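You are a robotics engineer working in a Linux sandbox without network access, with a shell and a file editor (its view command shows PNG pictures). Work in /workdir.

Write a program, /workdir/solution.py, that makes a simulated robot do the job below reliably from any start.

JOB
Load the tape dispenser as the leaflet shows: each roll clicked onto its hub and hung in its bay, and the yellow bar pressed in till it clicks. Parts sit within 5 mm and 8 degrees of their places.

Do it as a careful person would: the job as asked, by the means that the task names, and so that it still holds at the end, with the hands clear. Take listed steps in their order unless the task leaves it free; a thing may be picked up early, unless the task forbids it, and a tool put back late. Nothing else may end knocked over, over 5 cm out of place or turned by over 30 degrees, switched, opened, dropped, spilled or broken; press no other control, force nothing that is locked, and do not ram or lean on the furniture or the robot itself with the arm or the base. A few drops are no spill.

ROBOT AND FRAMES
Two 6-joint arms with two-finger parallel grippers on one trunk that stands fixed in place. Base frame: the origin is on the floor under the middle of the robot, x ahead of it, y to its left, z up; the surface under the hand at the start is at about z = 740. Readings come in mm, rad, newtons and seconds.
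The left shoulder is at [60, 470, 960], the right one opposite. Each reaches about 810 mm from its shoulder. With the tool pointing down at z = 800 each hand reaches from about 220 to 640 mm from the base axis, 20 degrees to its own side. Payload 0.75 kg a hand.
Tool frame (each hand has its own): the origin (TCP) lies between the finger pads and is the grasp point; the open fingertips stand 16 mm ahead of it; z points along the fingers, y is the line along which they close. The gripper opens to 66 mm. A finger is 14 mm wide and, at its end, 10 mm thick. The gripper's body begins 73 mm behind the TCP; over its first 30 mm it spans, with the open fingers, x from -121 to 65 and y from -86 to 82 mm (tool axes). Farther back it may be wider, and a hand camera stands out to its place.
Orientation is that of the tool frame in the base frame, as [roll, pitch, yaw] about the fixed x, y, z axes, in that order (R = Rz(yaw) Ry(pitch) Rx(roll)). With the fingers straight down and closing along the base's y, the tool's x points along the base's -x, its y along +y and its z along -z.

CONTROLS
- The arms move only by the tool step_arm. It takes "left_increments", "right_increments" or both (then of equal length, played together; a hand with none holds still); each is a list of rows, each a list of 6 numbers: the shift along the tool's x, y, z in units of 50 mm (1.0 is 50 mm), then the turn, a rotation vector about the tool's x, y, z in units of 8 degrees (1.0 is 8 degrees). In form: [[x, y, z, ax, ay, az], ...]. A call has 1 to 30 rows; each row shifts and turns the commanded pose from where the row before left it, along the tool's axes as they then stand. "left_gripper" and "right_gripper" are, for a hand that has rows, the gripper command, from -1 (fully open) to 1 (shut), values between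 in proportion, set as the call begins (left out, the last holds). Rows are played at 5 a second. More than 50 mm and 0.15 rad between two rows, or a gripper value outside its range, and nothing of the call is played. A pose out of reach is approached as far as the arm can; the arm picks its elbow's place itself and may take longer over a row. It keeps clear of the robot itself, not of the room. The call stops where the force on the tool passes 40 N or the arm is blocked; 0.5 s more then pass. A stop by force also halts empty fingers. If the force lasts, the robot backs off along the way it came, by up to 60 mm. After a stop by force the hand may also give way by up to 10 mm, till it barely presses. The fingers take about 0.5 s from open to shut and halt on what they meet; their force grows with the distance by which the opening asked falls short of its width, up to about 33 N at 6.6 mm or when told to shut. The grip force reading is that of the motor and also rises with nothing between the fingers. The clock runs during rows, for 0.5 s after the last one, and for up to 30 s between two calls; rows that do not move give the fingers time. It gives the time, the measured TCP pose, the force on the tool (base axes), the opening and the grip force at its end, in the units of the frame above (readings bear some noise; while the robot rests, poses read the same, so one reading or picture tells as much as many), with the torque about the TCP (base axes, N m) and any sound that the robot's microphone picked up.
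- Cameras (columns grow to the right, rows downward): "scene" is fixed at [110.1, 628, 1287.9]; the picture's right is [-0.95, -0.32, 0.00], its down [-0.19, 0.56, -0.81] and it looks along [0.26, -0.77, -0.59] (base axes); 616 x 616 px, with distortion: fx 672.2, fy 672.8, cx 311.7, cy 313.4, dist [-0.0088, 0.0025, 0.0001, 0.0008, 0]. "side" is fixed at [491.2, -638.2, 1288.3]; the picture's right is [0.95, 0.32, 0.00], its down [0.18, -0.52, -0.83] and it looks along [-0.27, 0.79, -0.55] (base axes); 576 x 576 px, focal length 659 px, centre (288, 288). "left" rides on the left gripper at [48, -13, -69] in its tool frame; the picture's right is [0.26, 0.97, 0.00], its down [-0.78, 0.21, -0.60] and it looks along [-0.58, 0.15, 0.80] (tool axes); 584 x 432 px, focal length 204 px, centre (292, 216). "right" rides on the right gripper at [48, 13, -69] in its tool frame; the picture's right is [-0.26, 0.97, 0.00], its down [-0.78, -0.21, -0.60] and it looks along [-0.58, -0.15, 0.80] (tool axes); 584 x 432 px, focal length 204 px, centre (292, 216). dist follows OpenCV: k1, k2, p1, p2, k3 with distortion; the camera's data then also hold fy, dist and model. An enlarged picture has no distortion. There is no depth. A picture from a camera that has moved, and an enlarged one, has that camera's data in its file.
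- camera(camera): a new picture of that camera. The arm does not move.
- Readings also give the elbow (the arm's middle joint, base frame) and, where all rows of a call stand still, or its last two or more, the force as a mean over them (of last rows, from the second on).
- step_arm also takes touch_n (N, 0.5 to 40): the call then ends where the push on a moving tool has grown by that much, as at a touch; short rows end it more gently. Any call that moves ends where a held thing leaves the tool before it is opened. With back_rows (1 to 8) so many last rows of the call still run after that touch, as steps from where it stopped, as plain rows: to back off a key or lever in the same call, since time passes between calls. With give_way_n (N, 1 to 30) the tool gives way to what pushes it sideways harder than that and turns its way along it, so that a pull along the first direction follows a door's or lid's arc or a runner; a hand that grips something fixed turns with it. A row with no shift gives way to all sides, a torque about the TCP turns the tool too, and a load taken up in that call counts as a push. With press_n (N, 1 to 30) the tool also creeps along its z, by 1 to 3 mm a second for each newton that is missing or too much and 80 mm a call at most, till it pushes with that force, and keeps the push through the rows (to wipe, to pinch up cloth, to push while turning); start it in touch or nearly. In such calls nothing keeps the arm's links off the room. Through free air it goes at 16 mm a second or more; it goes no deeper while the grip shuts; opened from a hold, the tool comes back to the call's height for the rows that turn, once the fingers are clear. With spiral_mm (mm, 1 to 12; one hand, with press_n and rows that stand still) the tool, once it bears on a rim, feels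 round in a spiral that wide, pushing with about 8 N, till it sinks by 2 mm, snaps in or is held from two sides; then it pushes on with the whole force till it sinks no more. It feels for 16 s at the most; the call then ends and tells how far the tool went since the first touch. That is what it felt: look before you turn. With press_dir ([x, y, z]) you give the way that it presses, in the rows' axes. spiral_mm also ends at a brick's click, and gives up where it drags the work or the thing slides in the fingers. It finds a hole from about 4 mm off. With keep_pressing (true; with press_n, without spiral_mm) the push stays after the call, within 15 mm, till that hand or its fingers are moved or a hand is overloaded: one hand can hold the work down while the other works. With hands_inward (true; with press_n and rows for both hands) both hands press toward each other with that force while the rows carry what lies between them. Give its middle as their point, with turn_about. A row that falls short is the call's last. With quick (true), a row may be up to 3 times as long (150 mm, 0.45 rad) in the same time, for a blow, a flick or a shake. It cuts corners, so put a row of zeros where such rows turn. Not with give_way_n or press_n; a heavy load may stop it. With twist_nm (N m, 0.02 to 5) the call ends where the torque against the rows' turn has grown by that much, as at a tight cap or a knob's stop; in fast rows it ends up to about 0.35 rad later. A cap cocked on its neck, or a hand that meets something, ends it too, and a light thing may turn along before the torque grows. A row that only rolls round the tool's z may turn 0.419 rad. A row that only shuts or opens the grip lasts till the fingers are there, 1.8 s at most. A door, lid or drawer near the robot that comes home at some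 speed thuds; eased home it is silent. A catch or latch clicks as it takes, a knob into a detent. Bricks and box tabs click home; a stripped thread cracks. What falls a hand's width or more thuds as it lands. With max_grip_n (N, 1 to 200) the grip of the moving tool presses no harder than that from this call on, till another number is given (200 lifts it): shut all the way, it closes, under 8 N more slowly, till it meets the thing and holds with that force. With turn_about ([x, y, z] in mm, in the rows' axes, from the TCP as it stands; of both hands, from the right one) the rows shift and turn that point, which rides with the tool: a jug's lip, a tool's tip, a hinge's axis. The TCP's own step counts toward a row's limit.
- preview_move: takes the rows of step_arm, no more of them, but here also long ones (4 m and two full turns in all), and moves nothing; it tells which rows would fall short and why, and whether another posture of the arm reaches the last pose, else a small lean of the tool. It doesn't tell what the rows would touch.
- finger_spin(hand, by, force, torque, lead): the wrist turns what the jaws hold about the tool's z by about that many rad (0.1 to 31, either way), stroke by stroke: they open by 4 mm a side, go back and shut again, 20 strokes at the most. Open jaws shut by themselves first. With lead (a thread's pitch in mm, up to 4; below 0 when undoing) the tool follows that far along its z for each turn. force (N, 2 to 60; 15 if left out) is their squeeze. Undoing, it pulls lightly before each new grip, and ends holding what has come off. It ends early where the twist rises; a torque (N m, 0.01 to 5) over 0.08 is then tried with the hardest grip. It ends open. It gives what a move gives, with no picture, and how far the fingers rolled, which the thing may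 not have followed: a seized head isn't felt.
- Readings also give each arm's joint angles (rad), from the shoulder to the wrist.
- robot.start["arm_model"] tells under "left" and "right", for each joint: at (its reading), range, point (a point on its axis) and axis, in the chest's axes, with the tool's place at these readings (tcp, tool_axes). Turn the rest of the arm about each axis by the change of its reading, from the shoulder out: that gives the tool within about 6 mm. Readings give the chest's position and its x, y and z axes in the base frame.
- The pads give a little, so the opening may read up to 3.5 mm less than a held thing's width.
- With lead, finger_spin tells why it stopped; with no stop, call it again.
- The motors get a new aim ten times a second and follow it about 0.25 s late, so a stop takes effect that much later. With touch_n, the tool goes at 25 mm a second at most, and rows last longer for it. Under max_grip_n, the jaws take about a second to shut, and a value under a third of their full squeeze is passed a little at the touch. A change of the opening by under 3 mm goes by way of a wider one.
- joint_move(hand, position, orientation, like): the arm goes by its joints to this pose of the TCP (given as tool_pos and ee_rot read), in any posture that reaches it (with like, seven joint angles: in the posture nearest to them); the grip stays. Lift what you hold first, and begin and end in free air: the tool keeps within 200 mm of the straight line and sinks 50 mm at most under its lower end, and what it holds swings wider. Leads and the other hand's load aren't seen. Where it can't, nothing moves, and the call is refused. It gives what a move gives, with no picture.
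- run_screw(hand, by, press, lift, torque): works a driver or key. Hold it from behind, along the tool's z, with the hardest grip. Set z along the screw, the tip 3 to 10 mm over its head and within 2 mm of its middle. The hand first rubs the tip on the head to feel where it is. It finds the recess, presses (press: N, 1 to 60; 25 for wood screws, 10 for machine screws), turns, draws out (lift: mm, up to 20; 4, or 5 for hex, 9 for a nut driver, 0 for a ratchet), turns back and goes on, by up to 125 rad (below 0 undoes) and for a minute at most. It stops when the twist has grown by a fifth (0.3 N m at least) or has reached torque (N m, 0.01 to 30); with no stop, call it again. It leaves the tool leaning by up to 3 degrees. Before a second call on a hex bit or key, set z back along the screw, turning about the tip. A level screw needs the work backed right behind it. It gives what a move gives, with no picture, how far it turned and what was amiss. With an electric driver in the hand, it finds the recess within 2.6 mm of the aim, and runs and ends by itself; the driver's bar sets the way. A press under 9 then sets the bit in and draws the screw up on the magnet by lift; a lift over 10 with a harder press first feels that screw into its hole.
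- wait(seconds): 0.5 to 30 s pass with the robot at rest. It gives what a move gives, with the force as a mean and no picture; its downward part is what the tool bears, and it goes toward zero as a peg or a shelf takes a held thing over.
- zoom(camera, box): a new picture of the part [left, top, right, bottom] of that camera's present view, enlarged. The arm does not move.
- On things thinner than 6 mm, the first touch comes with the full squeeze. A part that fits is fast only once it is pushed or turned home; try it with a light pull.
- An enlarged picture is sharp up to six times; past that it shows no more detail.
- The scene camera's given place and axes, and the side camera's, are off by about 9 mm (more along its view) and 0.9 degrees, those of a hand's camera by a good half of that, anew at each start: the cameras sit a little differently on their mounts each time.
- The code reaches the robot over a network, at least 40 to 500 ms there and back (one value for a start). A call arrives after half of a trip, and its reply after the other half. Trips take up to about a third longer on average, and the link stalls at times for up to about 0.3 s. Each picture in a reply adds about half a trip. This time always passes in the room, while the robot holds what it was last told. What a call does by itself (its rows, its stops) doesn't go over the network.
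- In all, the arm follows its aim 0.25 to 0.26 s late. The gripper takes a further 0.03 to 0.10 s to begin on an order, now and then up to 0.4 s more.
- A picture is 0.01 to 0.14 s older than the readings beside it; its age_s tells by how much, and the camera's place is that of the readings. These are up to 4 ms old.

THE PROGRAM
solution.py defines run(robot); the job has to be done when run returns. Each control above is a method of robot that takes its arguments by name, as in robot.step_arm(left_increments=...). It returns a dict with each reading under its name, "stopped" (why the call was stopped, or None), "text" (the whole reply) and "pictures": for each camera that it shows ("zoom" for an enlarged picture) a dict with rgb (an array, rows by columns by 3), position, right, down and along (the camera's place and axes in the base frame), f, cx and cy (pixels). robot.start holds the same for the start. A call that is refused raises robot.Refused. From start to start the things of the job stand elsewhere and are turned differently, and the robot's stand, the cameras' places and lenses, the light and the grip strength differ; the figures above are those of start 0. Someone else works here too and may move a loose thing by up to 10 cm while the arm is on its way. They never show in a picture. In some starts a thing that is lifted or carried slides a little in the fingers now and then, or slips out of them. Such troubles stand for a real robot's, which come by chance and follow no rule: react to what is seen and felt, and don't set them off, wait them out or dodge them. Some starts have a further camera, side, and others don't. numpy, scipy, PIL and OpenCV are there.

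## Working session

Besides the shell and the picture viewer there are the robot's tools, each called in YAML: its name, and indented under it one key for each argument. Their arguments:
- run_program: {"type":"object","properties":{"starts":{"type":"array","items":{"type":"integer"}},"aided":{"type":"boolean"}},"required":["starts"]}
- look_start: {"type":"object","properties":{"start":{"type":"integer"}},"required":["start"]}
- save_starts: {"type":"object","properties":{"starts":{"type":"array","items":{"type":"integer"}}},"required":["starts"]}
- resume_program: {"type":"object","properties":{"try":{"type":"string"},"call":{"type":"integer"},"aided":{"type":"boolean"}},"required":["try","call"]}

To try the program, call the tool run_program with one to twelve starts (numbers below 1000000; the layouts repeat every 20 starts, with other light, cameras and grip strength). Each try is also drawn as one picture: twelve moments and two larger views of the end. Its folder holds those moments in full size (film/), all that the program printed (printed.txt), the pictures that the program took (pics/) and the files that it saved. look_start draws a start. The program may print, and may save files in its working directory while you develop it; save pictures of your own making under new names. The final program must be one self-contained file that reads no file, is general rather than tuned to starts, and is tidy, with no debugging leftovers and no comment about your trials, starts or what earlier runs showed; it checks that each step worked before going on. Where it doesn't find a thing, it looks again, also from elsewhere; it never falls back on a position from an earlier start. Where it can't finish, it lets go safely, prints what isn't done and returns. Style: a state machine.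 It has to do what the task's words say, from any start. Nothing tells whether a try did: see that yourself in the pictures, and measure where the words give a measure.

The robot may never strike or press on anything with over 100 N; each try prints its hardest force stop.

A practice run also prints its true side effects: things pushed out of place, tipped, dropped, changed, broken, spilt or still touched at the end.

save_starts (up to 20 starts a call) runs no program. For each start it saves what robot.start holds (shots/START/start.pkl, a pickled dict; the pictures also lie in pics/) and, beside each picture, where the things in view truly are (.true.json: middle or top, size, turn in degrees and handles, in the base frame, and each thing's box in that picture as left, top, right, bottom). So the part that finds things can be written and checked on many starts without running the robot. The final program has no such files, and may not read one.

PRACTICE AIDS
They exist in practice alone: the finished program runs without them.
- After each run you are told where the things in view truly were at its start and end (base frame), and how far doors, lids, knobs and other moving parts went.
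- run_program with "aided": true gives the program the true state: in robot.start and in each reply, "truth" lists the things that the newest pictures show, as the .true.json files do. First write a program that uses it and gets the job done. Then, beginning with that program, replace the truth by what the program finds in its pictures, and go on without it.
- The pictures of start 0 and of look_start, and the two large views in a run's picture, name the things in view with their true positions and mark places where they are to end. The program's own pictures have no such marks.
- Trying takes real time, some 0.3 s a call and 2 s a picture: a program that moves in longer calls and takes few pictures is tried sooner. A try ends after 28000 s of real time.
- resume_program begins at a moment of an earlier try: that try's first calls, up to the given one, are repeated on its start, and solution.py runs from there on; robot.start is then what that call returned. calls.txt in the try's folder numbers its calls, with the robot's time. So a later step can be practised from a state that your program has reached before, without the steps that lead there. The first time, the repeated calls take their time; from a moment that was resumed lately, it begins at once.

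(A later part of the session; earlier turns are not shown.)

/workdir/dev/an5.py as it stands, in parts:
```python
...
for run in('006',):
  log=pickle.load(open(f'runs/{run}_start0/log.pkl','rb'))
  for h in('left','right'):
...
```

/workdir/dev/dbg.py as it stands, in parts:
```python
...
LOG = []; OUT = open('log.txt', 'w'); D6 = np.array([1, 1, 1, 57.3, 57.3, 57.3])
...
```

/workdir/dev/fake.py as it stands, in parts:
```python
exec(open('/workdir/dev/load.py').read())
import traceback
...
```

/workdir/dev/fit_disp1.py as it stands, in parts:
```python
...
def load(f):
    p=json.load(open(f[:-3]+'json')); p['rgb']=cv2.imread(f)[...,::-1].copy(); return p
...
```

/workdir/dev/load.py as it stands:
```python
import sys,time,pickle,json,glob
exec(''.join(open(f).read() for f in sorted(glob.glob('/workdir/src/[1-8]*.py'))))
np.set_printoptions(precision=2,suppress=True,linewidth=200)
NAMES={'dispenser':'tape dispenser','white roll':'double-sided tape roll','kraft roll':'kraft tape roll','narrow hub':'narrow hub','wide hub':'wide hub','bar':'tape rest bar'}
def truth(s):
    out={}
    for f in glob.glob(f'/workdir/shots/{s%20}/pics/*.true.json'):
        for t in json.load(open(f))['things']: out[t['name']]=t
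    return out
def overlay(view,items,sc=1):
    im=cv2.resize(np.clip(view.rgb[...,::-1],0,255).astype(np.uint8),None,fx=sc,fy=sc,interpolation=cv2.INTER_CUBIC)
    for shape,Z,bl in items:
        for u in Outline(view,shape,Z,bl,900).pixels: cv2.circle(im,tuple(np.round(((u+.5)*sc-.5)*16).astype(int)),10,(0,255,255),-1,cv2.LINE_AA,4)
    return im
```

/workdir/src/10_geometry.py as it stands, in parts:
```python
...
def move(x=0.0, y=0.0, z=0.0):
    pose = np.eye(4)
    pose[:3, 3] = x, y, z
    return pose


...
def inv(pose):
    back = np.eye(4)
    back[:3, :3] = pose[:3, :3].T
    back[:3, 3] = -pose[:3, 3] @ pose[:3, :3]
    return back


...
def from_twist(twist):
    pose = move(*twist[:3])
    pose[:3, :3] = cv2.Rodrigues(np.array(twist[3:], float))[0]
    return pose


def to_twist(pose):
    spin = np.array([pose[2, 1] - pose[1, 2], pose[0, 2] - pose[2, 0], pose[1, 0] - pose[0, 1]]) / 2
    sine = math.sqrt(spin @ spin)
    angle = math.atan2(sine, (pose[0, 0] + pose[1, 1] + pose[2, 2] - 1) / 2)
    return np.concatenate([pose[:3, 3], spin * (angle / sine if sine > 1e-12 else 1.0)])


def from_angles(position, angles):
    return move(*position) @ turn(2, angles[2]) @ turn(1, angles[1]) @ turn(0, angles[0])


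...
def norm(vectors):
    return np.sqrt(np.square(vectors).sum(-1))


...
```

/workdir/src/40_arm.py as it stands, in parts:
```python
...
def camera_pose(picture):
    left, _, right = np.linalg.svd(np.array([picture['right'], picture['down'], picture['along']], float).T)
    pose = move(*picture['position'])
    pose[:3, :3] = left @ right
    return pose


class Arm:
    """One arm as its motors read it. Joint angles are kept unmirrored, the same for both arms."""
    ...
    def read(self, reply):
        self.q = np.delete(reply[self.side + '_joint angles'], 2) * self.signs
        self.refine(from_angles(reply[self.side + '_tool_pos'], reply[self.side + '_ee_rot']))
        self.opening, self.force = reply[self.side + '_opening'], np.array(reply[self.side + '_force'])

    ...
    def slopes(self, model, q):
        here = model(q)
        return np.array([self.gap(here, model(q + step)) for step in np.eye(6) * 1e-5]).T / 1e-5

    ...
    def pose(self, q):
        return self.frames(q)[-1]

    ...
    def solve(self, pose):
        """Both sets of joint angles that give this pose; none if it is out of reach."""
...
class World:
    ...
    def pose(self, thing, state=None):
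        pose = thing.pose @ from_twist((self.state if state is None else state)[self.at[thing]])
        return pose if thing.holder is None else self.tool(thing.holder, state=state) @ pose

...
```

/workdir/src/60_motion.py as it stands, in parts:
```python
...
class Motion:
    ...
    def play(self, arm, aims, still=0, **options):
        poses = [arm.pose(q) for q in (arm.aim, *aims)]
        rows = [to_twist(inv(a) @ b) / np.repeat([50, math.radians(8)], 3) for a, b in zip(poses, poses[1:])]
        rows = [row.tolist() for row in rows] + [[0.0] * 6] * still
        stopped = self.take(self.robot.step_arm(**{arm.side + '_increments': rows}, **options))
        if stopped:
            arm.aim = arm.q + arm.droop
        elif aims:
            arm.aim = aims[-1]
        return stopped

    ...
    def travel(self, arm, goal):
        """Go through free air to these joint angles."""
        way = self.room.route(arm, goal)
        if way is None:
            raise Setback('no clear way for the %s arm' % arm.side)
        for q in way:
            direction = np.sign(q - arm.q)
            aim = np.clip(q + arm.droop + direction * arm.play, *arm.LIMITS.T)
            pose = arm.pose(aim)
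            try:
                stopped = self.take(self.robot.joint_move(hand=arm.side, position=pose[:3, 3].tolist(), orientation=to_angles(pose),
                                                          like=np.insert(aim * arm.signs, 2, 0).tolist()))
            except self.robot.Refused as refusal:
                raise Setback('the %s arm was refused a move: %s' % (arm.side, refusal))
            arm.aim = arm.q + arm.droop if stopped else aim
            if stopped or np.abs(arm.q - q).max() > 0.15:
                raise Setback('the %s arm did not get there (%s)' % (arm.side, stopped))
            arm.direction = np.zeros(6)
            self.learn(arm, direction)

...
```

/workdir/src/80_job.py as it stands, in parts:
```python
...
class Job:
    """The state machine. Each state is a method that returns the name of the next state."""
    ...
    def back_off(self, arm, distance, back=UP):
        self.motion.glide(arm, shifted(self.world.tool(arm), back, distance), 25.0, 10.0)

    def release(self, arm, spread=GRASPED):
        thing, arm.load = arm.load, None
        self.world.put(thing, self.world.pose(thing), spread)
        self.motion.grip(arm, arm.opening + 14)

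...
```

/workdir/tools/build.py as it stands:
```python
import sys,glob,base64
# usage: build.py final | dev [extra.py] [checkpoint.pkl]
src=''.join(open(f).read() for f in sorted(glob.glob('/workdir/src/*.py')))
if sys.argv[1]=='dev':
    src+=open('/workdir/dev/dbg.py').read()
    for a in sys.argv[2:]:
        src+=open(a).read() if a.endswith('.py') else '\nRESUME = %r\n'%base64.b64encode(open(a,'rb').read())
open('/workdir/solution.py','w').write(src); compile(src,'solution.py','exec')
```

View /workdir/runs/010_start0/film.png

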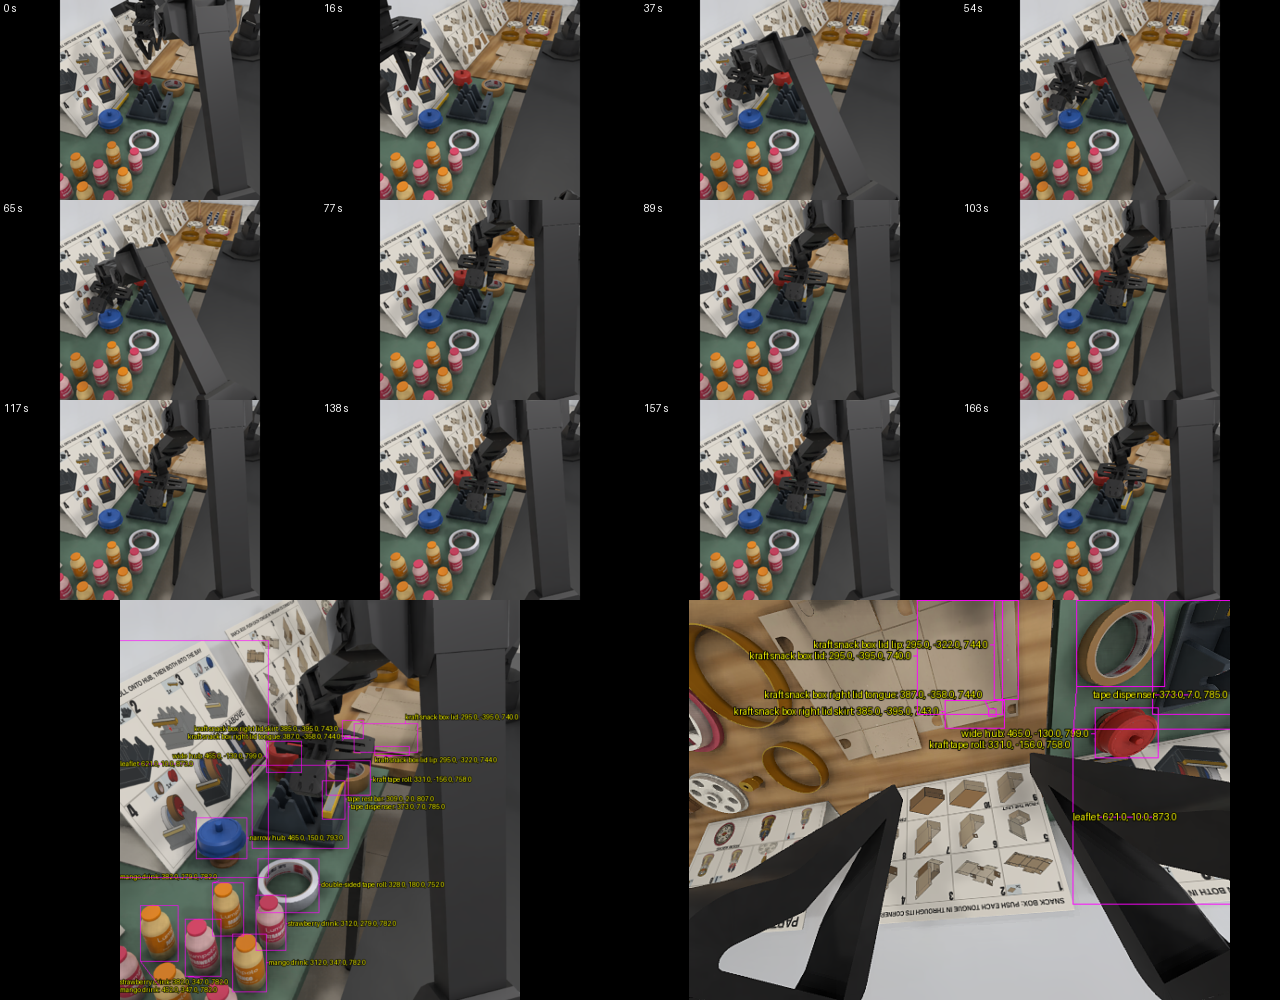

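```bash
cd /workdir
cat > dev/an6.py <<'E'
exec(open('/workdir/dev/load.py').read())
run=sys.argv[1]; side=sys.argv[2]
L=[l for l in pickle.load(open(run+'/log.pkl','rb')) if l[0]=='call']
d=pickle.load(open('/workdir/shots/0/start.pkl','rb')); a=Arm(side,d)
np.set_printoptions(precision=1,suppress=True,linewidth=200,formatter={'float':lambda x:'%6.1f'%x})
aim=None
for _,n,name,kw,r in L:
    if name=='joint_move' and kw['hand']==side: aim=np.delete(kw['like'],2)*a.signs
    elif name=='step_arm' and side+'_increments' in kw and aim is not None:
        T=a.pose(aim)
        for row in kw[side+'_increments']: T=T@from_twist(np.array(row)*np.repeat([50,math.radians(8)],3))
        old=aim; aim=min(a.solve(T),key=lambda q:np.abs(q-aim).sum())
    else: continue
    q0=a.q; a.read(r)
    print('%3d'%n,name[0],'drive',(aim-q0)*1e3 if name=='step_arm' else '', 'dq',(a.q-q0)*1e3 if name=='step_arm' else '','lag',(aim-a.q)*1e3, 't',r['time'])
E
python dev/an6.py runs/010_start0 left; python - <<'E'
import pickle
L=[l for l in pickle.load(open('/workdir/runs/010_start0/log.pkl','rb')) if l[0]=='call']
for l in L:
    if l[1] in (77,87): print(l[4]['text']); print(l[4].keys())
E
```

```text
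  1 j drive  dq  lag [   5.7  -20.7    3.5   -2.4   -5.1    2.2] t 4.3
  5 j drive  dq  lag [  -1.0   -5.7  -23.0    0.1    1.2   -1.8] t 18.9
  7 s drive [  -1.0   -5.7  -23.0    0.1    1.2   -1.8] dq [  -0.8    5.7  -11.7    0.5   -1.5   -1.5] lag [  -0.2  -11.5  -11.3   -0.4    2.7   -0.3] t 31.1
  8 j drive  dq  lag [   3.2   -6.7   -7.3   -0.7    1.5  -10.9] t 33.3
 10 s drive [ -10.8    8.9   23.6   11.4  -37.6    1.5] dq [  -3.7   17.7   26.7    6.2  -33.6   -3.2] lag [  -7.1   -8.8   -3.1    5.2   -4.0    4.7] t 36.7
 11 s drive [  -9.4   10.0   19.8    7.9  -42.6   14.5] dq [  -3.2   19.7   19.3    9.2  -38.6   14.2] lag [  -6.2   -9.7    0.5   -1.3   -4.0    0.3] t 38.4
 12 s drive [   5.0   -9.7    2.7  -13.5   11.1  -19.7] dq [  -0.5    0.8    3.0   -6.1   17.6  -18.5] lag [   5.5  -10.6   -0.2   -7.4   -6.6   -1.2] t 39.8
 13 s drive [   6.9  -10.6  -12.5   -7.4  -25.8   14.7] dq [   0.3    1.7   -1.6   -2.7  -23.2    7.4] lag [   6.6  -12.3  -10.9   -4.7   -2.6    7.3] t 41.1
 14 s drive [   7.9  -12.3  -13.1    1.1   10.6   13.9] dq [   3.7    0.4    0.2   -2.1    5.1   14.6] lag [   4.2  -12.7  -13.4    3.2    5.6   -0.8] t 42.4
 15 s drive [  -9.9  -12.7  -16.5    7.5   10.0  -17.1] dq [  -4.6   -0.7   -1.9    7.3   12.8  -15.6] lag [  -5.3  -12.1  -14.6    0.2   -2.8   -1.4] t 43.7
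 16 s drive [   6.3  -12.1  -15.3  -13.0  -19.3    8.2] dq [  -0.4    1.1   -1.7   -8.0  -19.0    4.4] lag [   6.7  -13.2  -13.6   -5.0   -0.4    3.9] t 45.2
 17 s drive [   9.3  -13.2  -13.6    5.3   14.9    7.1] dq [   3.5   -0.3   -0.6    2.6   16.6    0.7] lag [   5.9  -12.9  -13.1    2.7   -1.6    6.4] t 46.5
 18 s drive [  -7.0  -12.9   -2.5    5.3  -11.0    8.8] dq [  -1.9   -0.8    1.6    5.3   -2.8    3.5] lag [  -5.1  -12.1   -4.2    0.0   -8.3    5.3] t 47.8
 20 s drive [  -4.1   25.2  -14.8  -13.2  -43.1   10.9] dq [  -0.6   36.3   -2.5   -7.6  -40.5    5.1] lag [  -3.5  -11.1  -12.2   -5.7   -2.6    5.8] t 51.4
 21 s drive [   9.0  -11.1  -12.2    2.0   10.9    6.3] dq [   2.8    1.8   -2.3    0.0    8.4    6.7] lag [   6.3  -13.0   -9.9    2.0    2.5   -0.4] t 52.8
 22 s drive [  -4.0    2.3   -0.0   -7.1  -20.8    0.9] dq [  -0.6   10.5    2.9    0.8  -19.1   -2.9] lag [  -3.4   -8.2   -2.9   -8.0   -1.7    3.8] t 54.3
 23 s drive [  -3.4    8.7    1.3  -11.7  -18.6    9.3] dq [   0.3   22.1    6.1   -5.7  -12.6    6.2] lag [  -3.6  -13.4   -4.7   -6.0   -6.0    3.1] t 55.9
 24 s drive [  -3.6  -13.4  -19.4    5.6  -10.1    3.1] dq [   0.1    0.1   -0.7    0.4   -8.8    3.3] lag [  -3.7  -13.5  -18.7    5.2   -1.3   -0.2] t 57.2
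 25 s drive [  -3.8  -13.5  -23.5    6.4    7.7   -5.5] dq [  -0.4    0.3   -1.2    3.1    0.6   -0.2] lag [  -3.4  -13.8  -22.3    3.3    7.1   -5.3] t 58.5
 26 s drive [  -3.4  -13.8  -26.5   -9.7   11.9   -8.5] dq [  -0.6    0.8   -8.2   -5.6    6.9   -6.5] lag [  -2.8  -14.6  -18.3   -4.2    5.0   -2.0] t 59.9
 27 s drive [   6.8  -14.6   -2.0    7.2    5.0    9.5] dq [   0.9    0.9   -2.7    7.7    9.4    3.6] lag [   5.9  -15.5    0.6   -0.5   -4.4    5.9] t 61.3
 28 s drive [   5.9  -15.5    3.5   -7.7  -11.1   -2.8] dq [   0.2   -0.2    1.1    0.1   -0.9   -0.7] lag [   5.7  -15.3    2.5   -7.8  -10.1   -2.1] t 62.6
 29 s drive [  -3.9  -15.3    4.6  -11.4  -17.2   -2.1] dq [  -0.4   -0.2    5.3   -1.6  -15.1   -5.9] lag [  -3.5  -15.1   -0.7   -9.7   -2.2    3.8] t 63.9
 30 s drive [  -3.5  -15.1  -22.1  -11.7   20.3   11.7] dq [  -0.5    1.3  -12.6   -6.5   18.3    4.4] lag [  -3.1  -16.4   -9.5   -5.2    2.0    7.3] t 65.2
 31 s drive [  -3.1  -16.4   -9.5   -5.2    2.0    7.3] dq [   0.2    0.0   -4.6   -1.1   15.1    2.3] lag [  -3.3  -16.4   -4.9   -4.1  -13.1    5.0] t 67.3
 32 s drive [  -3.3  -68.9  -14.2    7.3   39.1  -12.0] dq [  -0.6  -24.9   -1.0    9.8   43.6  -11.0] lag [  -2.7  -44.0  -13.3   -2.5   -4.5   -1.0] t 69.0
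 33 s drive [  -2.7  -82.8  -28.0   -1.9   29.3   -9.9] dq [   0.1  -41.3  -10.3   -0.1   33.0   -3.7] lag [  -2.8  -41.5  -17.6   -1.8   -3.7   -6.2] t 70.8
 34 s drive [  -4.1  -65.8  -39.5    3.8   40.4  -21.7] dq [  -0.7  -26.0  -21.8    9.0   40.7  -21.9] lag [  -3.5  -39.8  -17.6   -5.2   -0.3    0.1] t 72.4
 36 j drive  dq  lag [   6.4  -37.9   -0.1   -0.3   -0.0   -2.4] t 75.5
 37 j drive  dq  lag [  -3.0  -34.6    3.0   -1.9   -5.2   -1.1] t 77.2
 39 s drive [  11.1   19.5   36.3  -19.2  -54.0   24.5] dq [   6.6   24.6   42.0  -20.8  -55.4   21.8] lag [   4.4   -5.1   -5.6    1.5    1.4    2.7] t 81.6
 40 s drive [   4.4   24.9    7.9   -8.7  -37.1   15.4] dq [   0.1   32.2    9.8   -6.2  -36.6    9.0] lag [   4.3   -7.3   -1.9   -2.5   -0.5    6.4] t 83.3
 41 s drive [   4.3   -7.3    0.6   -6.7   -1.8   10.5] dq [   0.2    0.7    1.8    1.0   -0.9   -0.2] lag [   4.2   -8.0   -1.2   -7.7   -0.9   10.7] t 84.6
 42 s drive [   4.2   -8.0   -1.2  -13.1   -0.9   15.3] dq [   0.1    0.2    0.8   -0.2   -1.0    0.3] lag [   4.0   -8.3   -2.0  -12.9    0.1   14.9] t 85.9
 43 s drive [   4.0   -8.3  -10.6  -18.2    3.9   19.3] dq [  -0.0   -0.9    2.2  -15.3    1.7   12.6] lag [   4.1   -7.4  -12.8   -2.9    2.2    6.7] t 87.3
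 44 s drive [   4.1   -7.4  -14.9    8.9   -3.4   -4.8] dq [  -0.2    1.2   -1.1    1.5   -2.4    1.7] lag [   4.3   -8.6  -13.8    7.4   -1.0   -6.5] t 88.6
 45 s drive [   4.3   -8.6  -15.4   15.1    4.3  -15.4] dq [   1.1    1.6   -1.7    9.3    7.7   -5.3] lag [   3.2  -10.2  -13.7    5.8   -3.4  -10.1] t 90.0
 46 s drive [  -4.0  -10.2  -14.8   -6.0  -13.4  -13.7] dq [   0.3    1.4   -1.8   -5.5   -5.1   -7.7] lag [  -4.3  -11.6  -12.9   -0.5   -8.2   -6.0] t 91.3
 47 s drive [  -6.0  -43.3    2.1   10.8  -10.0    9.5] dq [  -1.8   -9.7    0.7   16.9   -4.6    1.9] lag [  -4.2  -33.7    1.4   -6.2   -5.5    7.6] t 92.6
 49 s drive [  -3.7   25.7   18.6  -32.5  -45.7   23.1] dq [  -1.3   31.9   20.3  -28.6  -44.8   20.1] lag [  -2.4   -6.2   -1.6   -3.9   -0.9    3.0] t 96.9
 50 s drive [   8.0   -6.2  -18.2    3.1    8.2  -15.2] dq [   2.6    2.7   -1.9   -0.2    7.9   -5.8] lag [   5.4   -8.9  -16.3    3.3    0.3   -9.4] t 98.2
 51 s drive [  -3.1   -8.9  -18.2    7.7   -7.0    4.9] dq [  -0.1    0.8   -4.9   13.5   -0.2   -1.6] lag [  -3.0   -9.7  -13.3   -5.8   -6.8    6.5] t 99.5
 52 s drive [  -3.6   -9.7    3.8  -21.7   -9.4    9.7] dq [   0.4    0.9    1.7  -14.2   -4.2    2.2] lag [  -4.1  -10.6    2.1   -7.5   -5.3    7.5] t 100.8
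 53 s drive [  -4.9  -10.6    2.6   -0.3    3.1    9.4] dq [  -0.1    0.2    4.9    0.1    0.8    4.3] lag [  -4.8  -10.9   -2.3   -0.4    2.3    5.1] t 102.3
 54 s drive [  -5.5  -10.9  -22.1    4.1    2.7  -13.0] dq [  -1.0   -0.2   -8.9    4.1    5.3   -9.8] lag [  -4.5  -10.7  -13.2    0.0   -2.5   -3.2] t 103.7
 55 s drive [  -4.5  -10.7    1.9    1.0  -14.5   12.0] dq [  -0.5   -0.0    0.4    2.4   -8.1    9.3] lag [  -4.1  -10.7    1.5   -1.4   -6.4    2.7] t 105.0
 56 s drive [   4.5  -10.7    5.6  -10.2    1.2   -5.2] dq [   0.1    0.7    8.7   -7.6    0.2   -4.7] lag [   4.4  -11.4   -3.1   -2.6    1.0   -0.5] t 106.3
 58 s drive [  -3.6   -2.1  -19.3    1.3  -11.7    9.0] dq [   0.4    6.7   -3.6   -1.4   -6.5    6.5] lag [  -4.0   -8.8  -15.7    2.7   -5.2    2.5] t 110.1
 59 s drive [   5.2   -8.8   -2.1    4.9    2.4    3.2] dq [   0.1   -0.4    0.1    9.2   -0.7   -1.7] lag [   5.0   -8.4   -2.2   -4.3    3.1    4.9] t 111.4
 60 s drive [   5.6   -8.4   -1.2  -16.1    5.2    6.9] dq [   0.7    1.5    2.2  -12.2    6.2    3.3] lag [   4.9   -9.9   -3.4   -3.8   -1.0    3.6] t 112.7
 61 s drive [   4.9   -9.9  -18.8    3.5  -13.2    3.6] dq [  -1.1    1.1   -0.5    6.0  -11.4   -0.6] lag [   6.0  -10.9  -18.3   -2.5   -1.9    4.2] t 114.0
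 62 s drive [   6.1  -10.9  -20.0   -6.0    9.4    4.1] dq [   1.2    0.5   -1.5   -6.4    5.7    2.8] lag [   4.9  -11.4  -18.5    0.4    3.7    1.2] t 115.4
 63 s drive [   4.9  -11.4  -19.0    7.7    5.3   -3.6] dq [   0.3   -0.2   -0.0    0.6    0.0    1.8] lag [   4.6  -11.2  -19.0    7.2    5.2   -5.4] t 116.7
 64 s drive [   4.6  -11.2  -19.0   11.5    6.8   -9.0] dq [  -0.3    0.3   -4.8   10.9   12.8  -10.5] lag [   4.9  -11.5  -14.2    0.7   -6.0    1.5] t 117.9
 65 s drive [   4.9  -11.5   -0.3  -11.8  -22.0   14.0] dq [   1.2    0.4   -0.1   -4.5  -20.4    8.9] lag [   3.8  -11.9   -0.1   -7.3   -1.6    5.2] t 119.2
 66 s drive [  -5.6  -40.2    7.5   -8.5    8.9   -1.9] dq [  -0.6   -9.9   11.8   -0.1    5.5   -3.0] lag [  -5.0  -30.3   -4.3   -8.5    3.4    1.1] t 120.5
 67 s drive [  -5.9   -2.8  -27.3   -9.6    4.2    0.6] dq [  -0.6    5.2  -11.8   -4.1    6.8   -0.4] lag [  -5.3   -8.1  -15.5   -5.5   -2.6    1.0] t 121.9
 68 s drive [  -5.3   -8.1    3.7    5.6  -13.8    1.0] dq [  -0.7   -0.5    5.5    3.1  -12.1   -0.4] lag [  -4.6   -7.6   -1.9    2.5   -1.6    1.5] t 123.2
 69 s drive [  -4.6   -7.6    1.0    2.5    8.3    1.5] dq [   0.1    1.3    1.3   -0.8    8.8    1.1] lag [  -4.7   -8.8   -0.4    3.3   -0.6    0.4] t 124.5
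 70 s drive [  -4.7   -8.8    0.3    3.2   -7.4    0.3] dq [   0.1    0.5    1.5   -0.9    0.9    1.0] lag [  -4.8   -9.3   -1.2    4.1   -8.3   -0.6] t 125.8
 71 s drive [  -4.8   -9.3  -16.0    5.5  -11.7   -2.1] dq [  -0.4    0.8   -1.5    3.1   -7.3    0.0] lag [  -4.3  -10.1  -14.6    2.4   -4.4   -2.2] t 127.2
 72 s drive [   5.4  -10.1  -14.6   -7.4    7.5   -3.4] dq [   0.1   -0.3    0.2   -2.3    7.7   -3.0] lag [   5.3   -9.8  -14.7   -5.1   -0.3   -0.5] t 128.4
 73 s drive [   5.3   -1.6    1.6   -7.0  -15.1    7.0] dq [   1.5    7.1    0.9   -9.8   -9.9    9.6] lag [   3.9   -8.7    0.7    2.9   -5.2   -2.6] t 130.0
 74 s drive [  -6.2   -2.1    3.4    8.5  -15.8   -3.3] dq [  -2.2    6.2   -0.1    5.9   -7.3   -2.8] lag [  -4.0   -8.3    3.5    2.5   -8.4   -0.6] t 131.5
 75 s drive [   6.8   -1.7    6.1   -7.0  -18.9    6.9] dq [   1.2    3.2   10.6   -9.2  -20.2    6.6] lag [   5.7   -4.9   -4.5    2.2    1.3    0.3] t 133.0
 77 s drive [   5.7   -4.9   -4.5    2.2    1.3    0.3] dq [   1.3    7.8    2.6   -8.0  -13.5   10.4] lag [   4.4  -12.6   -7.1   10.2   14.8  -10.1] t 137.7
 79 s drive [   4.4  -12.6   -7.1   10.2   14.8  -10.1] dq [  -0.0    0.4   -0.2    0.3   -0.6   -2.1] lag [   4.4  -13.0   -6.9    9.9   15.3   -8.0] t 142.6
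 81 s drive [   4.4  -13.0   -6.9    9.9   15.3   -8.0] dq [   0.6   -0.6    1.8   -3.2   -3.4    3.1] lag [   3.8  -12.4   -8.7   13.1   18.7  -11.1] t 147.4
 83 s drive [   3.8  -12.4   -8.7   13.1   18.7  -11.1] dq [   0.4    0.1    0.8   -2.5   -2.4    2.4] lag [   3.3  -12.5   -9.5   15.6   21.2  -13.6] t 152.2
 85 s drive [   3.3  -12.5   -9.5   15.6   21.2  -13.6] dq [  -0.1   -0.3    5.3   -6.6  -12.4    5.5] lag [   3.4  -12.2  -14.8   22.2   33.6  -19.1] t 156.9
 87 s drive [   3.4  -12.2  -14.8   22.2   33.6  -19.1] dq [   3.1    4.2    0.4   -2.8  -14.0   -1.1] lag [   0.3  -16.4  -15.2   24.9   47.5  -18.0] t 160.5
 88 s drive [  -0.3  -56.2  -38.1   38.9   93.5  -34.1] dq [  -1.5  -26.9   -7.4   14.6   46.9  -12.0] lag [   1.2  -29.2  -30.7   24.3   46.6  -22.1] t 162.0
 89 s drive [   5.4  -61.4  -52.5   31.9   85.9  -39.7] dq [   0.2  -32.9  -22.7    9.1   44.9  -12.0] lag [   5.2  -28.5  -29.8   22.8   41.0  -27.7] t 163.8
 90 s drive [   4.9  -56.3  -44.9   30.9   79.0  -46.8] dq [   1.1  -30.0  -11.1    4.8   35.6  -16.3] lag [   3.7  -26.2  -33.8   26.2   43.4  -30.5] t 165.3
time: 137.7
left_tool_pos: [306.8, 45.8, 821.1]
left_ee_rot: [-3.126, -0.276, -1.524]
left_force: [-2.1, 0.9, 5.4]
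left_mean force: [-1.48, 1.04, 7.8]
left_moment: [0.0, -0.12, -0.02]
left_opening: 16.6
left_gripper_force: 33.0
left_joint angles: [0.995, 0.518, 0.0, 1.688, 0.194, 0.698, 2.48]
left_elbow: [170.4, 298.7, 1189.6]
right_tool_pos: [335.0, -402.1, 1085.9]
right_ee_rot: [3.133, 0.014, 3.133]
right_force: [-0.3, 0.1, 0.2]
right_mean force: [0.13, 0.29, 0.16]
right_moment: [0.0, 0.0, -0.03]
right_opening: 65.9
right_gripper_force: 0.0
right_joint angles: [0.239, -0.258, 0.0, 1.761, 0.005, 1.623, 0.248]
right_elbow: [40.2, -473.7, 1265.1]
left joints allow a turn about the tool's z of: [5.411, -0.524]
chest position: [-0.2, 0.0, 960.1]
chest axes: [[1.0, 0.0, 0.0001], [0.0, 1.0, 0.0], [-0.0001, 0.0, 1.0]]
heard: snap
dict_keys(['stopped', 'text', 'time', 'left_tool_pos', 'left_ee_rot', 'left_force', 'left_mean force', 'left_moment', 'left_opening', 'left_gripper_force', 'left_joint angles', 'left_elbow', 'right_tool_pos', 'right_ee_rot', 'right_force', 'right_mean force', 'right_moment', 'right_opening', 'right_gripper_force', 'right_joint angles', 'right_elbow', "left joints allow a turn about the tool's z of", 'chest position', 'chest axes', 'heard'])
time: 160.5
left_tool_pos: [309.5, 43.9, 818.7]
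left_ee_rot: [-3.12, -0.297, -1.515]
left_force: [-0.6, 0.6, 3.1]
left_mean force: [-7.78, 13.93, 30.47]
left_moment: [-0.01, 0.15, -0.04]
left_opening: 24.7
left_gripper_force: 0.1
left_joint angles: [0.99, 0.52, 0.0, 1.698, 0.211, 0.665, 2.468]
left_elbow: [168.5, 301.6, 1188.9]
right_tool_pos: [335.0, -402.1, 1085.9]
right_ee_rot: [3.133, 0.014, 3.133]
right_force: [-0.1, 0.7, -0.8]
right_mean force: [0.33, -0.08, -0.25]
right_moment: [-0.02, 0.04, -0.02]
right_opening: 65.9
right_gripper_force: 0.0
right_joint angles: [0.239, -0.258, 0.0, 1.761, 0.005, 1.623, 0.248]
right_elbow: [39.7, -472.8, 1261.8]
left joints allow a turn about the tool's z of: [5.411, -0.524]
chest position: [-0.1, 0.0, 960.1]
chest axes: [[1.0, 0.0, 0.0], [0.0, 1.0, 0.0], [0.0, 0.0, 1.0]]
stops so far: 1, the hardest at 40 N
stopped in row 1 (left hand): the force on the tool passed its limit at 40 N (the readings are from after the stop); the commanded pose is now the measured one
dict_keys(['stopped', 'text', 'time', 'left_tool_pos', 'left_ee_rot', 'left_force', 'left_mean force', 'left_moment', 'left_opening', 'left_gripper_force', 'left_joint angles', 'left_elbow', 'right_tool_pos', 'right_ee_rot', 'right_force', 'right_mean force', 'right_moment', 'right_opening', 'right_gripper_force', 'right_joint angles', 'right_elbow', "left joints allow a turn about the tool's z of", 'chest position', 'chest axes', 'stops so far', 'stopped in row 1 (left hand)'])
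```

```bash
cd /workdir; cat > dev/an7.py <<'E'
exec(open('/workdir/dev/load.py').read())
run=sys.argv[1]; side=sys.argv[2]
L=[l for l in pickle.load(open(run+'/log.pkl','rb')) if l[0]=='call']
d=pickle.load(open('/workdir/shots/0/start.pkl','rb')); a=Arm(side,d)
print(a.mount)
aim=None; X=[];Y=[]
pics=sorted(glob.glob(run+'/pics/*.json')); pics=[p for p in pics if 'true' not in p]; print([p.split('/')[-1] for p in pics])
pics=[p for p in pics if '/000' not in p]; k=0
for _,n,name,kw,r in L:
    if name in('camera','zoom'):
        j=json.load(open(pics[k])); k+=1
        if kw['camera']==side: print(n,to_twist(inv(a.pose(a.q))@camera_pose(j)@inv(a.mount))*[1,1,1,1e3,1e3,1e3], to_twist(inv(from_angles(last[side+'_tool_pos'],last[side+'_ee_rot']))@camera_pose(j)@inv(a.mount))*[1,1,1,1e3,1e3,1e3])
        continue
    a.read(r); last=r
    if name=='joint_move' and kw['hand']==side: aim=np.delete(kw['like'],2)*a.signs
    elif name=='step_arm' and side+'_increments' in kw and aim is not None:
        T=a.pose(aim)
        for row in kw[side+'_increments']: T=T@from_twist(np.array(row)*np.repeat([50,math.radians(8)],3))
        old=aim; aim=min(a.solve(T),key=lambda q:np.abs(q-aim).sum())
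    else: continue
    if 10<=n<76 and name=='step_arm':
        J=a.slopes(a.pose,a.q); J[:3]/=1000
        X.append(aim-a.q); Y.append(J.T@np.r_[r[side+'_force'],r[side+'_moment']])
X=np.array(X);Y=np.array(Y)
for j in range(6):
    A=np.c_[X[:,j],np.ones(len(X))]; c=np.linalg.lstsq(A,Y[:,j],rcond=None)[0]; print(j,c,'res',(Y[:,j]-A@c).std().round(3),'std',Y[:,j].std().round(3))
E
python dev/an7.py runs/010_start0 left
```

```text
[[  0.26  -0.78  -0.58  48.39]
 [  0.97   0.2    0.15 -11.8 ]
 [  0.    -0.6    0.8  -69.06]
 [  0.     0.     0.     1.  ]]
['000_left.json', '000_right.json', '000_scene.json', '000_side.json', '004_right.json', '008_left.json', '012_zoom.json', '025_zoom.json', '045_zoom.json', '049_zoom.json', '061_zoom.json', '072_zoom.json', '095_zoom.json', '098_zoom.json', '100_zoom.json', '103_zoom.json', '105_zoom.json', '108_zoom.json', '113_zoom.json']
6 [-0.14 -0.32 -0.3  -0.24 -0.33 -0.4 ] [-0.16 -0.35 -0.33 -0.42 -0.15 -0.37]
9 [-1.62 -0.02  0.34  0.16 -0.11 -1.74] [-1.63 -0.01  0.34  0.24 -0.11 -1.76]
19 [-1.43 -0.46 -0.19 -0.32  0.44  1.46] [-1.42 -0.49 -0.19 -0.51  0.41  1.52]
35 [-0.91 -0.25 -0.37 -0.58  2.23 -1.12] [-0.91 -0.25 -0.37 -0.64  2.26 -1.1 ]
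38 [-1.89 -0.59 -0.6   1.17 -0.11 -0.71] [-1.9  -0.6  -0.6   1.04 -0.03 -0.64]
48 [-1.43 -0.3  -0.3   0.06  0.47  0.15] [-1.43 -0.31 -0.3  -0.07  0.53  0.2 ]
57 [-1.64 -0.22 -0.15  0.27  0.3  -0.63] [-1.65 -0.22 -0.15  0.26  0.38 -0.63]
76 [-1.34 -0.2  -0.07  0.57  1.16 -0.88] [-1.35 -0.19 -0.06  0.62  1.22 -0.88]
78 [-1.27 -0.08 -0.26  0.78 -0.45 -0.73] [-1.26 -0.08 -0.26  0.86 -0.54 -0.76]
80 [-1.32 -0.15 -0.35  0.23  0.65  0.4 ] [-1.33 -0.15 -0.35  0.17  0.77  0.46]
82 [-1.43 -0.2  -0.19  0.84  0.62  0.14] [-1.44 -0.2  -0.19  0.87  0.65  0.15]
84 [-1.27 -0.14 -0.28  1.16  1.37  0.35] [-1.29 -0.13 -0.28  1.16  1.55  0.39]
86 [-1.5  -0.48 -0.31  1.13  1.64 -0.17] [-1.5  -0.49 -0.3   1.07  1.77 -0.14]
91 [-1.34 -0.4  -0.6   0.99  2.21  0.22] [-1.35 -0.4  -0.6   0.9   2.36  0.28]
0 [-49.2   -0.04] res 0.287 std 0.366
1 [-79.35  -1.15] res 0.786 std 1.016
2 [-165.44   -0.95] res 0.814 std 1.444
3 [-10.46  -0.01] res 0.131 std 0.139
4 [-23.51   0.3 ] res 0.794 std 0.799
5 [-3.25  0.  ] res 0.053 std 0.056
```

```bash
cd /workdir; cat > /tmp/a.py <<'E'
exec(open('/workdir/dev/load.py').read())
np.set_printoptions(precision=2,suppress=True,linewidth=200,formatter={'float':lambda x:'%6.2f'%x})
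for s in range(20):
    d=pickle.load(open(f'/workdir/shots/{s}/start.pkl','rb')); out=[]
    for side in('left','right'):
        a=Arm(side,d); q=np.delete(d[side+'_joint angles'],2)*a.signs
        T=from_angles(d[side+'_tool_pos'],d[side+'_ee_rot']); C=camera_pose(d['pictures'][side])
        out+=[(inv(T)@C)[:3,3], T[:3,3]-a.pose(q)[:3,3]]
    print(s,*out,d['chest position'])
d=pickle.load(open('/workdir/shots/0/start.pkl','rb')); a=Arm('left',d)
L=[l for l in pickle.load(open('runs/010_start0/log.pkl','rb')) if l[0]=='call' and 'time' in l[4]]
E=np.array([np.array(r['left_tool_pos'])-a.pose(np.delete(r['left_joint angles'],2)*a.signs)[:3,3] for *_,r in L]); print(E.mean(0),E.std(0))
print(json.load(open('runs/010_start0/pics/012_zoom.json')))
E
python /tmp/a.py
```

```text
0 [ 48.35 -11.86 -69.09] [ -0.10   0.42  -0.55] [ 48.07  12.69 -69.51] [  0.28   0.33  -0.14] [-0.1, 0.0, 960.1]
1 [ 48.41 -12.08 -69.40] [ -0.17   0.52  -0.10] [ 47.35  12.52 -68.99] [  0.17   0.42   0.12] [-0.1, -0.0, 960.0]
2 [ 48.39 -12.35 -69.03] [ -0.47  -0.16  -0.04] [ 48.15  12.79 -69.43] [  0.46  -0.01  -0.21] [-0.1, 0.0, 960.0]
3 [ 48.81 -12.75 -69.34] [  0.63   0.08   0.02] [ 48.42  12.79 -69.48] [  0.35  -0.66  -0.37] [-0.1, -0.0, 960.0]
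4 [ 46.59 -12.24 -69.04] [ -0.01   0.06   0.10] [ 47.55  13.14 -69.48] [  0.00  -0.08  -0.76] [-0.1, -0.0, 960.0]
5 [ 48.46 -13.30 -69.17] [  0.22  -0.08   0.24] [ 47.62  12.28 -69.52] [ -0.43   0.40  -0.24] [0.1, -0.1, 960.1]
6 [ 46.95 -13.21 -69.01] [ -0.30  -0.03   0.60] [ 47.44  12.61 -69.39] [  0.13  -0.48  -0.06] [0.2, -0.0, 960.1]
7 [ 48.71 -12.80 -68.93] [ -0.09  -0.05   0.31] [ 48.04  12.10 -69.40] [  0.47  -0.02   0.20] [-0.1, -0.1, 960.0]
8 [ 47.60 -11.51 -69.18] [ -0.01   0.29  -0.55] [ 48.20  12.83 -69.42] [  0.09   0.09   0.29] [0.0, 0.0, 959.9]
9 [ 48.54 -12.25 -69.18] [  0.42   0.00   0.19] [ 48.09  12.43 -69.40] [  0.17  -0.10  -0.27] [-0.1, 0.2, 960.1]
10 [ 48.62 -12.10 -68.58] [  0.16   0.20   0.39] [ 48.12  12.65 -69.37] [  0.06   0.01  -0.09] [0.1, -0.0, 960.0]
11 [ 48.72 -12.70 -69.03] [  0.16  -0.22  -0.07] [ 47.86  12.38 -69.63] [  0.29  -0.00   0.09] [-0.2, 0.1, 960.1]
12 [ 48.62 -13.15 -69.27] [  0.51   0.28  -0.09] [ 47.94  12.52 -69.42] [  0.56  -0.12   0.41] [0.0, -0.1, 959.9]
13 [ 47.85 -13.50 -69.26] [ -0.16  -0.02   0.12] [ 47.84  12.55 -69.16] [ -0.09   0.13   0.11] [-0.1, -0.1, 960.0]
14 [ 48.22 -12.15 -69.36] [ -0.44   0.16   0.24] [ 47.99  12.73 -69.22] [  0.27  -0.21   0.64] [0.1, -0.1, 960.0]
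15 [ 48.35 -13.26 -69.17] [ -0.13   0.28   0.06] [ 47.83  12.57 -69.78] [  0.43  -0.33  -0.81] [0.1, -0.2, 959.9]
16 [ 47.75 -11.80 -69.13] [ -0.17  -0.23   0.17] [ 47.90  12.88 -69.75] [  0.13   0.59  -0.30] [0.0, -0.0, 960.0]
17 [ 48.94 -12.97 -68.76] [ -0.48  -0.06   0.38] [ 48.13  12.56 -69.68] [  0.16   0.13  -0.21] [-0.1, -0.0, 960.0]
18 [ 48.45 -13.10 -69.04] [  0.18  -0.42   0.48] [ 47.81  12.59 -69.46] [  0.59  -0.02   0.41] [0.0, -0.2, 960.0]
19 [ 46.80 -12.50 -68.88] [  0.13  -0.19   0.71] [ 47.45  12.80 -69.41] [ -0.02  -0.08  -0.06] [0.1, 0.2, 959.9]
[  0.10   0.12  -0.00] [  0.30   0.29   0.37]
{'position': [508.6, 27.8, 920.8], 'right': [-0.9679, -0.2513, -0.0028], 'down': [-0.2369, 0.9085, 0.3443], 'along': [-0.084, 0.3339, -0.9389], 'f': 401.7, 'cx': 248.6, 'cy': 398.5, 'age_s': 0.04}
```

```bash
cd /workdir; cat > dev/x2.py <<'E'
def press_bar(s):
    arm=s.arm; w=s.world; m=s.motion; rec=[]
    def go(tag,aims,still=1):
        q0=arm.q; a0=arm.aim; st=m.play(arm,aims,still); r=LOG[-1][4]
        rec.append((tag,q0,a0,arm.aim,arm.q,r['left_force'],r.get('left_mean force'),r['left_moment'],r.get('heard'))); return st
    base=arm.aim.copy(); T=arm.pose(base)
    def at(dz): return min(arm.solve(move(z=dz)@T),key=lambda q:np.abs(q-base).sum())
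    for dz in range(-2,-30,-2):
        if go('press',[at(dz)],3) or norm(arm.force)>28: break
    go('unload',[at(dz+4),at(0)],2)
    s.release(arm); s.back_off(arm,90)
    q0=arm.q.copy(); rng=np.random.default_rng(0); droop=np.array([0,-22,-8,-1,-1,1])*1e-3; play=np.array([5,12,7,4,4,4])*1e-3
    for k in range(30):
        for mode in ('step','ramp','dither','back'):
            ch=rng.uniform(2,10,6)*1e-3*np.where(rng.uniform(-8e-3,8e-3,6)>arm.q-q0,1,-1); sg=np.sign(ch)
            goal=arm.q+ch+droop+sg*play
            if mode=='step': go(mode,[goal])
            if mode=='ramp': go(mode,[arm.aim+(goal-arm.aim)*(i+1)/10 for i in range(10)])
            if mode=='dither':
                goal=arm.q+ch+droop
                go(mode,[goal+3*play*(1-i/23)*(1 if i//2%2 else -1) for i in range(24)])
            if mode=='back':
                goal=arm.q+ch+droop+play
                go(mode,[goal-2*play-0.015]*3+[goal-0.02*(1-(i+1)/6) for i in range(6)])
    pickle.dump(rec,open('rec.pkl','wb'))
Job.press_bar=press_bar
E
ls runs/010_start0/ck; python tools/build.py dev dev/x2.py runs/010_start0/ck/075_press_bar.pkl; sed -n 74,78p runs/010_start0/calls.txt | cut -c1-200
```

```text
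000_survey.pkl
006_pick_bar.pkl
034_set_bar.pkl
075_press_bar.pkl
74 131.5 s step_arm
75 133.0 s step_arm
76 133.5 s zoom
77 137.7 s step_arm
78 138.3 s zoom
```

resume_program:
  try: "010_start0"
  call: 75

```text
start 0: the program ran to its end; ended at 162 s after 19 calls; force stops 0; side effects: none; picture: runs/011_start0/film.png
truly, at the start (base frame, mm): tape dispenser middle [373.0, 8.0, 785.0], turned -85.0 degrees; narrow hub middle [465.0, 150.0, 793.0], turned -90.0 degrees; wide hub middle [465.0, -130.0, 799.0], turned -90.0 degrees; double-sided tape roll middle [328.0, 180.0, 752.0], turned -80.0 degrees; kraft tape roll middle [331.0, -156.0, 758.0], turned -79.0 degrees; tape rest bar middle [500.0, 13.0, 753.0], turned -89.0 degrees; kraft snack box right lid corner flap middle [386.0, -322.0, 743.0], turned to -0.0 degrees (shut 90.0, open 0.0); kraft snack box lid lip middle [295.0, -322.0, 744.0], turned to 12.0 degrees (shut 90.0, open 0.0); leaflet middle [621.0, 10.0, 873.0], turned -90.0 degrees; kraft snack box right lid tongue middle [387.0, -358.0, 744.0], turned to -0.0 degrees (shut 36.0, open 0.0); strawberry drink middle [312.0, 279.0, 782.0], turned -20.0 degrees; mango drink middle [382.0, 279.0, 782.0], turned -20.0 degrees; kraft snack box right lid skirt middle [385.0, -395.0, 743.0], turned to 12.0 degrees (shut 90.0, open 0.0); kraft snack box left lid corner flap middle [204.0, -322.0, 743.0], turned to -0.0 degrees (shut 90.0, open 0.0); kraft snack box lid middle [295.0, -395.0, 740.0], turned to -0.0 degrees (shut 90.0, open 0.0); kraft snack box left lid tongue middle [203.0, -358.0, 744.0], turned to -0.0 degrees (shut 36.0, open 0.0)
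truly, at the end (base frame, mm): tape dispenser middle [373.0, 8.0, 785.0], turned -85.0 degrees; narrow hub middle [465.0, 150.0, 793.0], turned -90.0 degrees; wide hub middle [465.0, -130.0, 799.0], turned -90.0 degrees; double-sided tape roll middle [328.0, 180.0, 752.0], turned -80.0 degrees; kraft tape roll middle [331.0, -156.0, 758.0], turned -79.0 degrees; tape rest bar middle [309.0, 2.0, 807.0], turned -85.0 degrees; strawberry drink middle [312.0, 279.0, 782.0], turned -20.0 degrees; mango drink middle [382.0, 279.0, 782.0], turned -20.0 degrees; leaflet middle [621.0, 10.0, 873.0], turned -90.0 degrees; mango drink middle [312.0, 347.0, 782.0], turned -90.0 degrees; strawberry drink middle [382.0, 347.0, 782.0], turned -55.0 degrees; kraft snack box right lid skirt middle [385.0, -395.0, 743.0], turned to 12.0 degrees (shut 90.0, open 0.0); kraft snack box lid middle [295.0, -395.0, 740.0], turned to -0.0 degrees (shut 90.0, open 0.0); kraft snack box right lid tongue middle [387.0, -358.0, 744.0], turned to -0.0 degrees (shut 36.0, open 0.0); kraft snack box lid lip middle [295.0, -322.0, 744.0], turned to 12.0 degrees (shut 90.0, open 0.0); kraft snack box right lid corner flap middle [386.0, -322.0, 743.0], turned to -0.0 degrees (shut 90.0, open 0.0)
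truly, parts that move: kraft snack box right lid corner flap turns from 90 (shut) to 0 (open) degrees: -0 at the start, -0 to -0 on the way, -0 at the end; kraft snack box lid lip turns from 90 (shut) to 0 (open) degrees: 12 at the start, 12 to 12 on the way, 12 at the end; kraft snack box right lid tongue turns from 36 (shut) to 0 (open) degrees: -0 at the start, -0 to -0 on the way, -0 at the end; kraft snack box right lid skirt turns from 90 (shut) to 0 (open) degrees: 12 at the start, 12 to 12 on the way, 12 at the end; kraft snack box left lid corner flap turns from 90 (shut) to 0 (open) degrees: -0 at the start, -0 to -0 on the way, -0 at the end; kraft snack box lid turns from 90 (shut) to 0 (open) degrees: -0 at the start, -0 to -0 on the way, -0 at the end; kraft snack box left lid tongue turns from 36 (shut) to 0 (open) degrees: -0 at the start, -0 to -0 on the way, -0 at the end; kraft snack box back wall turns from 90 (shut) to 0 (open) degrees: -0 at the start, -0 to -0 on the way, -0 at the end
94 Traceback (most recent call last):
  File "solution.py", line 1325, in run
    patch(job); job.run()
                ~~~~~~~^^
  File "solution.py", line 1104, in run
    self.state = getattr(self, self.state)()
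                 ~~~~~~~~~~~~~~~~~~~~~~~~~^^
  File "solution.py", line 1249, in <lambda>
    setattr(cls, name, lambda self, *a, **k: f(old, self, *a, **k))
                                             ~^^^^^^^^^^^^^^^^^^^^
  File "solution.py", line 1312, in _
    try: return old(s)
                ~~~^^^
  File "solution.py", line 1349, in press_bar
    go(mode,[goal+3*play*(1-i/23)*(1 if i//2%2 else -1) for i in range(24)])
    ~~^^^^^^^^^^^^^^^^^^^^^^^^^^^^^^^^^^^^^^^^^^^^^^^^^^^^^^^^^^^^^^^^^^^^^^
  File "solution.py", line 1332, in go
    q0=arm.q; a0=arm.aim; st=m.play(arm,aims,still); r=LOG[-1][4]
                             ~~~~~~^^^^^^^^^^^^^^^^
  File "solution.py", line 885, in play
    stopped = self.take(self.robot.step_arm(**{arm.side + '_increments': rows}, **options))
                        ~~~~~~~~~~~~~~~~~~~^^^^^^^^^^^^^^^^^^^^^^^^^^^^^^^^^^^^^^^^^^^^^^^
  File "solution.py", line 1237, in call
    r = f(**kw)
    return self._answer()
           ~~~~~~~~~~~~^^
Refused: row 3 steps farther than a row can; nothing moved
```

```bash
cd /workdir; sed -i 's/goal+3\*play\*/goal+np.array([10,0,14,14,14,14])*1e-3*/' dev/x2.py; python tools/build.py dev dev/x2.py runs/010_start0/ck/075_press_bar.pkl
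```

```text
(no output)
```

resume_program:
  try: "010_start0"
  call: 75

```text
start 0: the program ran to its end; ended at 556 s after 136 calls; force stops 0; side effects: none; picture: runs/012_start0/film.png
truly, at the start (base frame, mm): tape dispenser middle [373.0, 8.0, 785.0], turned -85.0 degrees; narrow hub middle [465.0, 150.0, 793.0], turned -90.0 degrees; wide hub middle [465.0, -130.0, 799.0], turned -90.0 degrees; double-sided tape roll middle [328.0, 180.0, 752.0], turned -80.0 degrees; kraft tape roll middle [331.0, -156.0, 758.0], turned -79.0 degrees; tape rest bar middle [500.0, 13.0, 753.0], turned -89.0 degrees; kraft snack box right lid corner flap middle [386.0, -322.0, 743.0], turned to -0.0 degrees (shut 90.0, open 0.0); kraft snack box lid lip middle [295.0, -322.0, 744.0], turned to 12.0 degrees (shut 90.0, open 0.0); leaflet middle [621.0, 10.0, 873.0], turned -90.0 degrees; kraft snack box right lid tongue middle [387.0, -358.0, 744.0], turned to -0.0 degrees (shut 36.0, open 0.0); strawberry drink middle [312.0, 279.0, 782.0], turned -20.0 degrees; mango drink middle [382.0, 279.0, 782.0], turned -20.0 degrees; kraft snack box right lid skirt middle [385.0, -395.0, 743.0], turned to 12.0 degrees (shut 90.0, open 0.0); kraft snack box left lid corner flap middle [204.0, -322.0, 743.0], turned to -0.0 degrees (shut 90.0, open 0.0); kraft snack box lid middle [295.0, -395.0, 740.0], turned to -0.0 degrees (shut 90.0, open 0.0); kraft snack box left lid tongue middle [203.0, -358.0, 744.0], turned to -0.0 degrees (shut 36.0, open 0.0)
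truly, at the end (base frame, mm): tape dispenser middle [373.0, 8.0, 785.0], turned -85.0 degrees; narrow hub middle [465.0, 150.0, 793.0], turned -90.0 degrees; wide hub middle [465.0, -130.0, 799.0], turned -90.0 degrees; double-sided tape roll middle [328.0, 180.0, 752.0], turned -80.0 degrees; kraft tape roll middle [331.0, -156.0, 758.0], turned -79.0 degrees; tape rest bar middle [309.0, 2.0, 807.0], turned -85.0 degrees; leaflet middle [621.0, 10.0, 873.0], turned -90.0 degrees; mango drink middle [382.0, 279.0, 782.0], turned -20.0 degrees; strawberry drink middle [312.0, 279.0, 782.0], turned -20.0 degrees; strawberry drink middle [382.0, 347.0, 782.0], turned -55.0 degrees; kraft snack box right lid skirt middle [385.0, -395.0, 743.0], turned to 12.0 degrees (shut 90.0, open 0.0); mango drink middle [312.0, 347.0, 782.0], turned -90.0 degrees; kraft snack box lid middle [295.0, -395.0, 740.0], turned to -0.0 degrees (shut 90.0, open 0.0); kraft snack box right lid tongue middle [387.0, -358.0, 744.0], turned to -0.0 degrees (shut 36.0, open 0.0); kraft snack box lid lip middle [295.0, -322.0, 744.0], turned to 12.0 degrees (shut 90.0, open 0.0); kraft snack box right lid corner flap middle [386.0, -322.0, 743.0], turned to -0.0 degrees (shut 90.0, open 0.0)
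truly, parts that move: kraft snack box right lid corner flap turns from 90 (shut) to 0 (open) degrees: -0 at the start, -0 to -0 on the way, -0 at the end; kraft snack box lid lip turns from 90 (shut) to 0 (open) degrees: 12 at the start, 12 to 12 on the way, 12 at the end; kraft snack box right lid tongue turns from 36 (shut) to 0 (open) degrees: -0 at the start, -0 to -0 on the way, -0 at the end; kraft snack box right lid skirt turns from 90 (shut) to 0 (open) degrees: 12 at the start, 12 to 12 on the way, 12 at the end; kraft snack box left lid corner flap turns from 90 (shut) to 0 (open) degrees: -0 at the start, -0 to -0 on the way, -0 at the end; kraft snack box lid turns from 90 (shut) to 0 (open) degrees: -0 at the start, -0 to -0 on the way, -0 at the end; kraft snack box left lid tongue turns from 36 (shut) to 0 (open) degrees: -0 at the start, -0 to -0 on the way, -0 at the end
```

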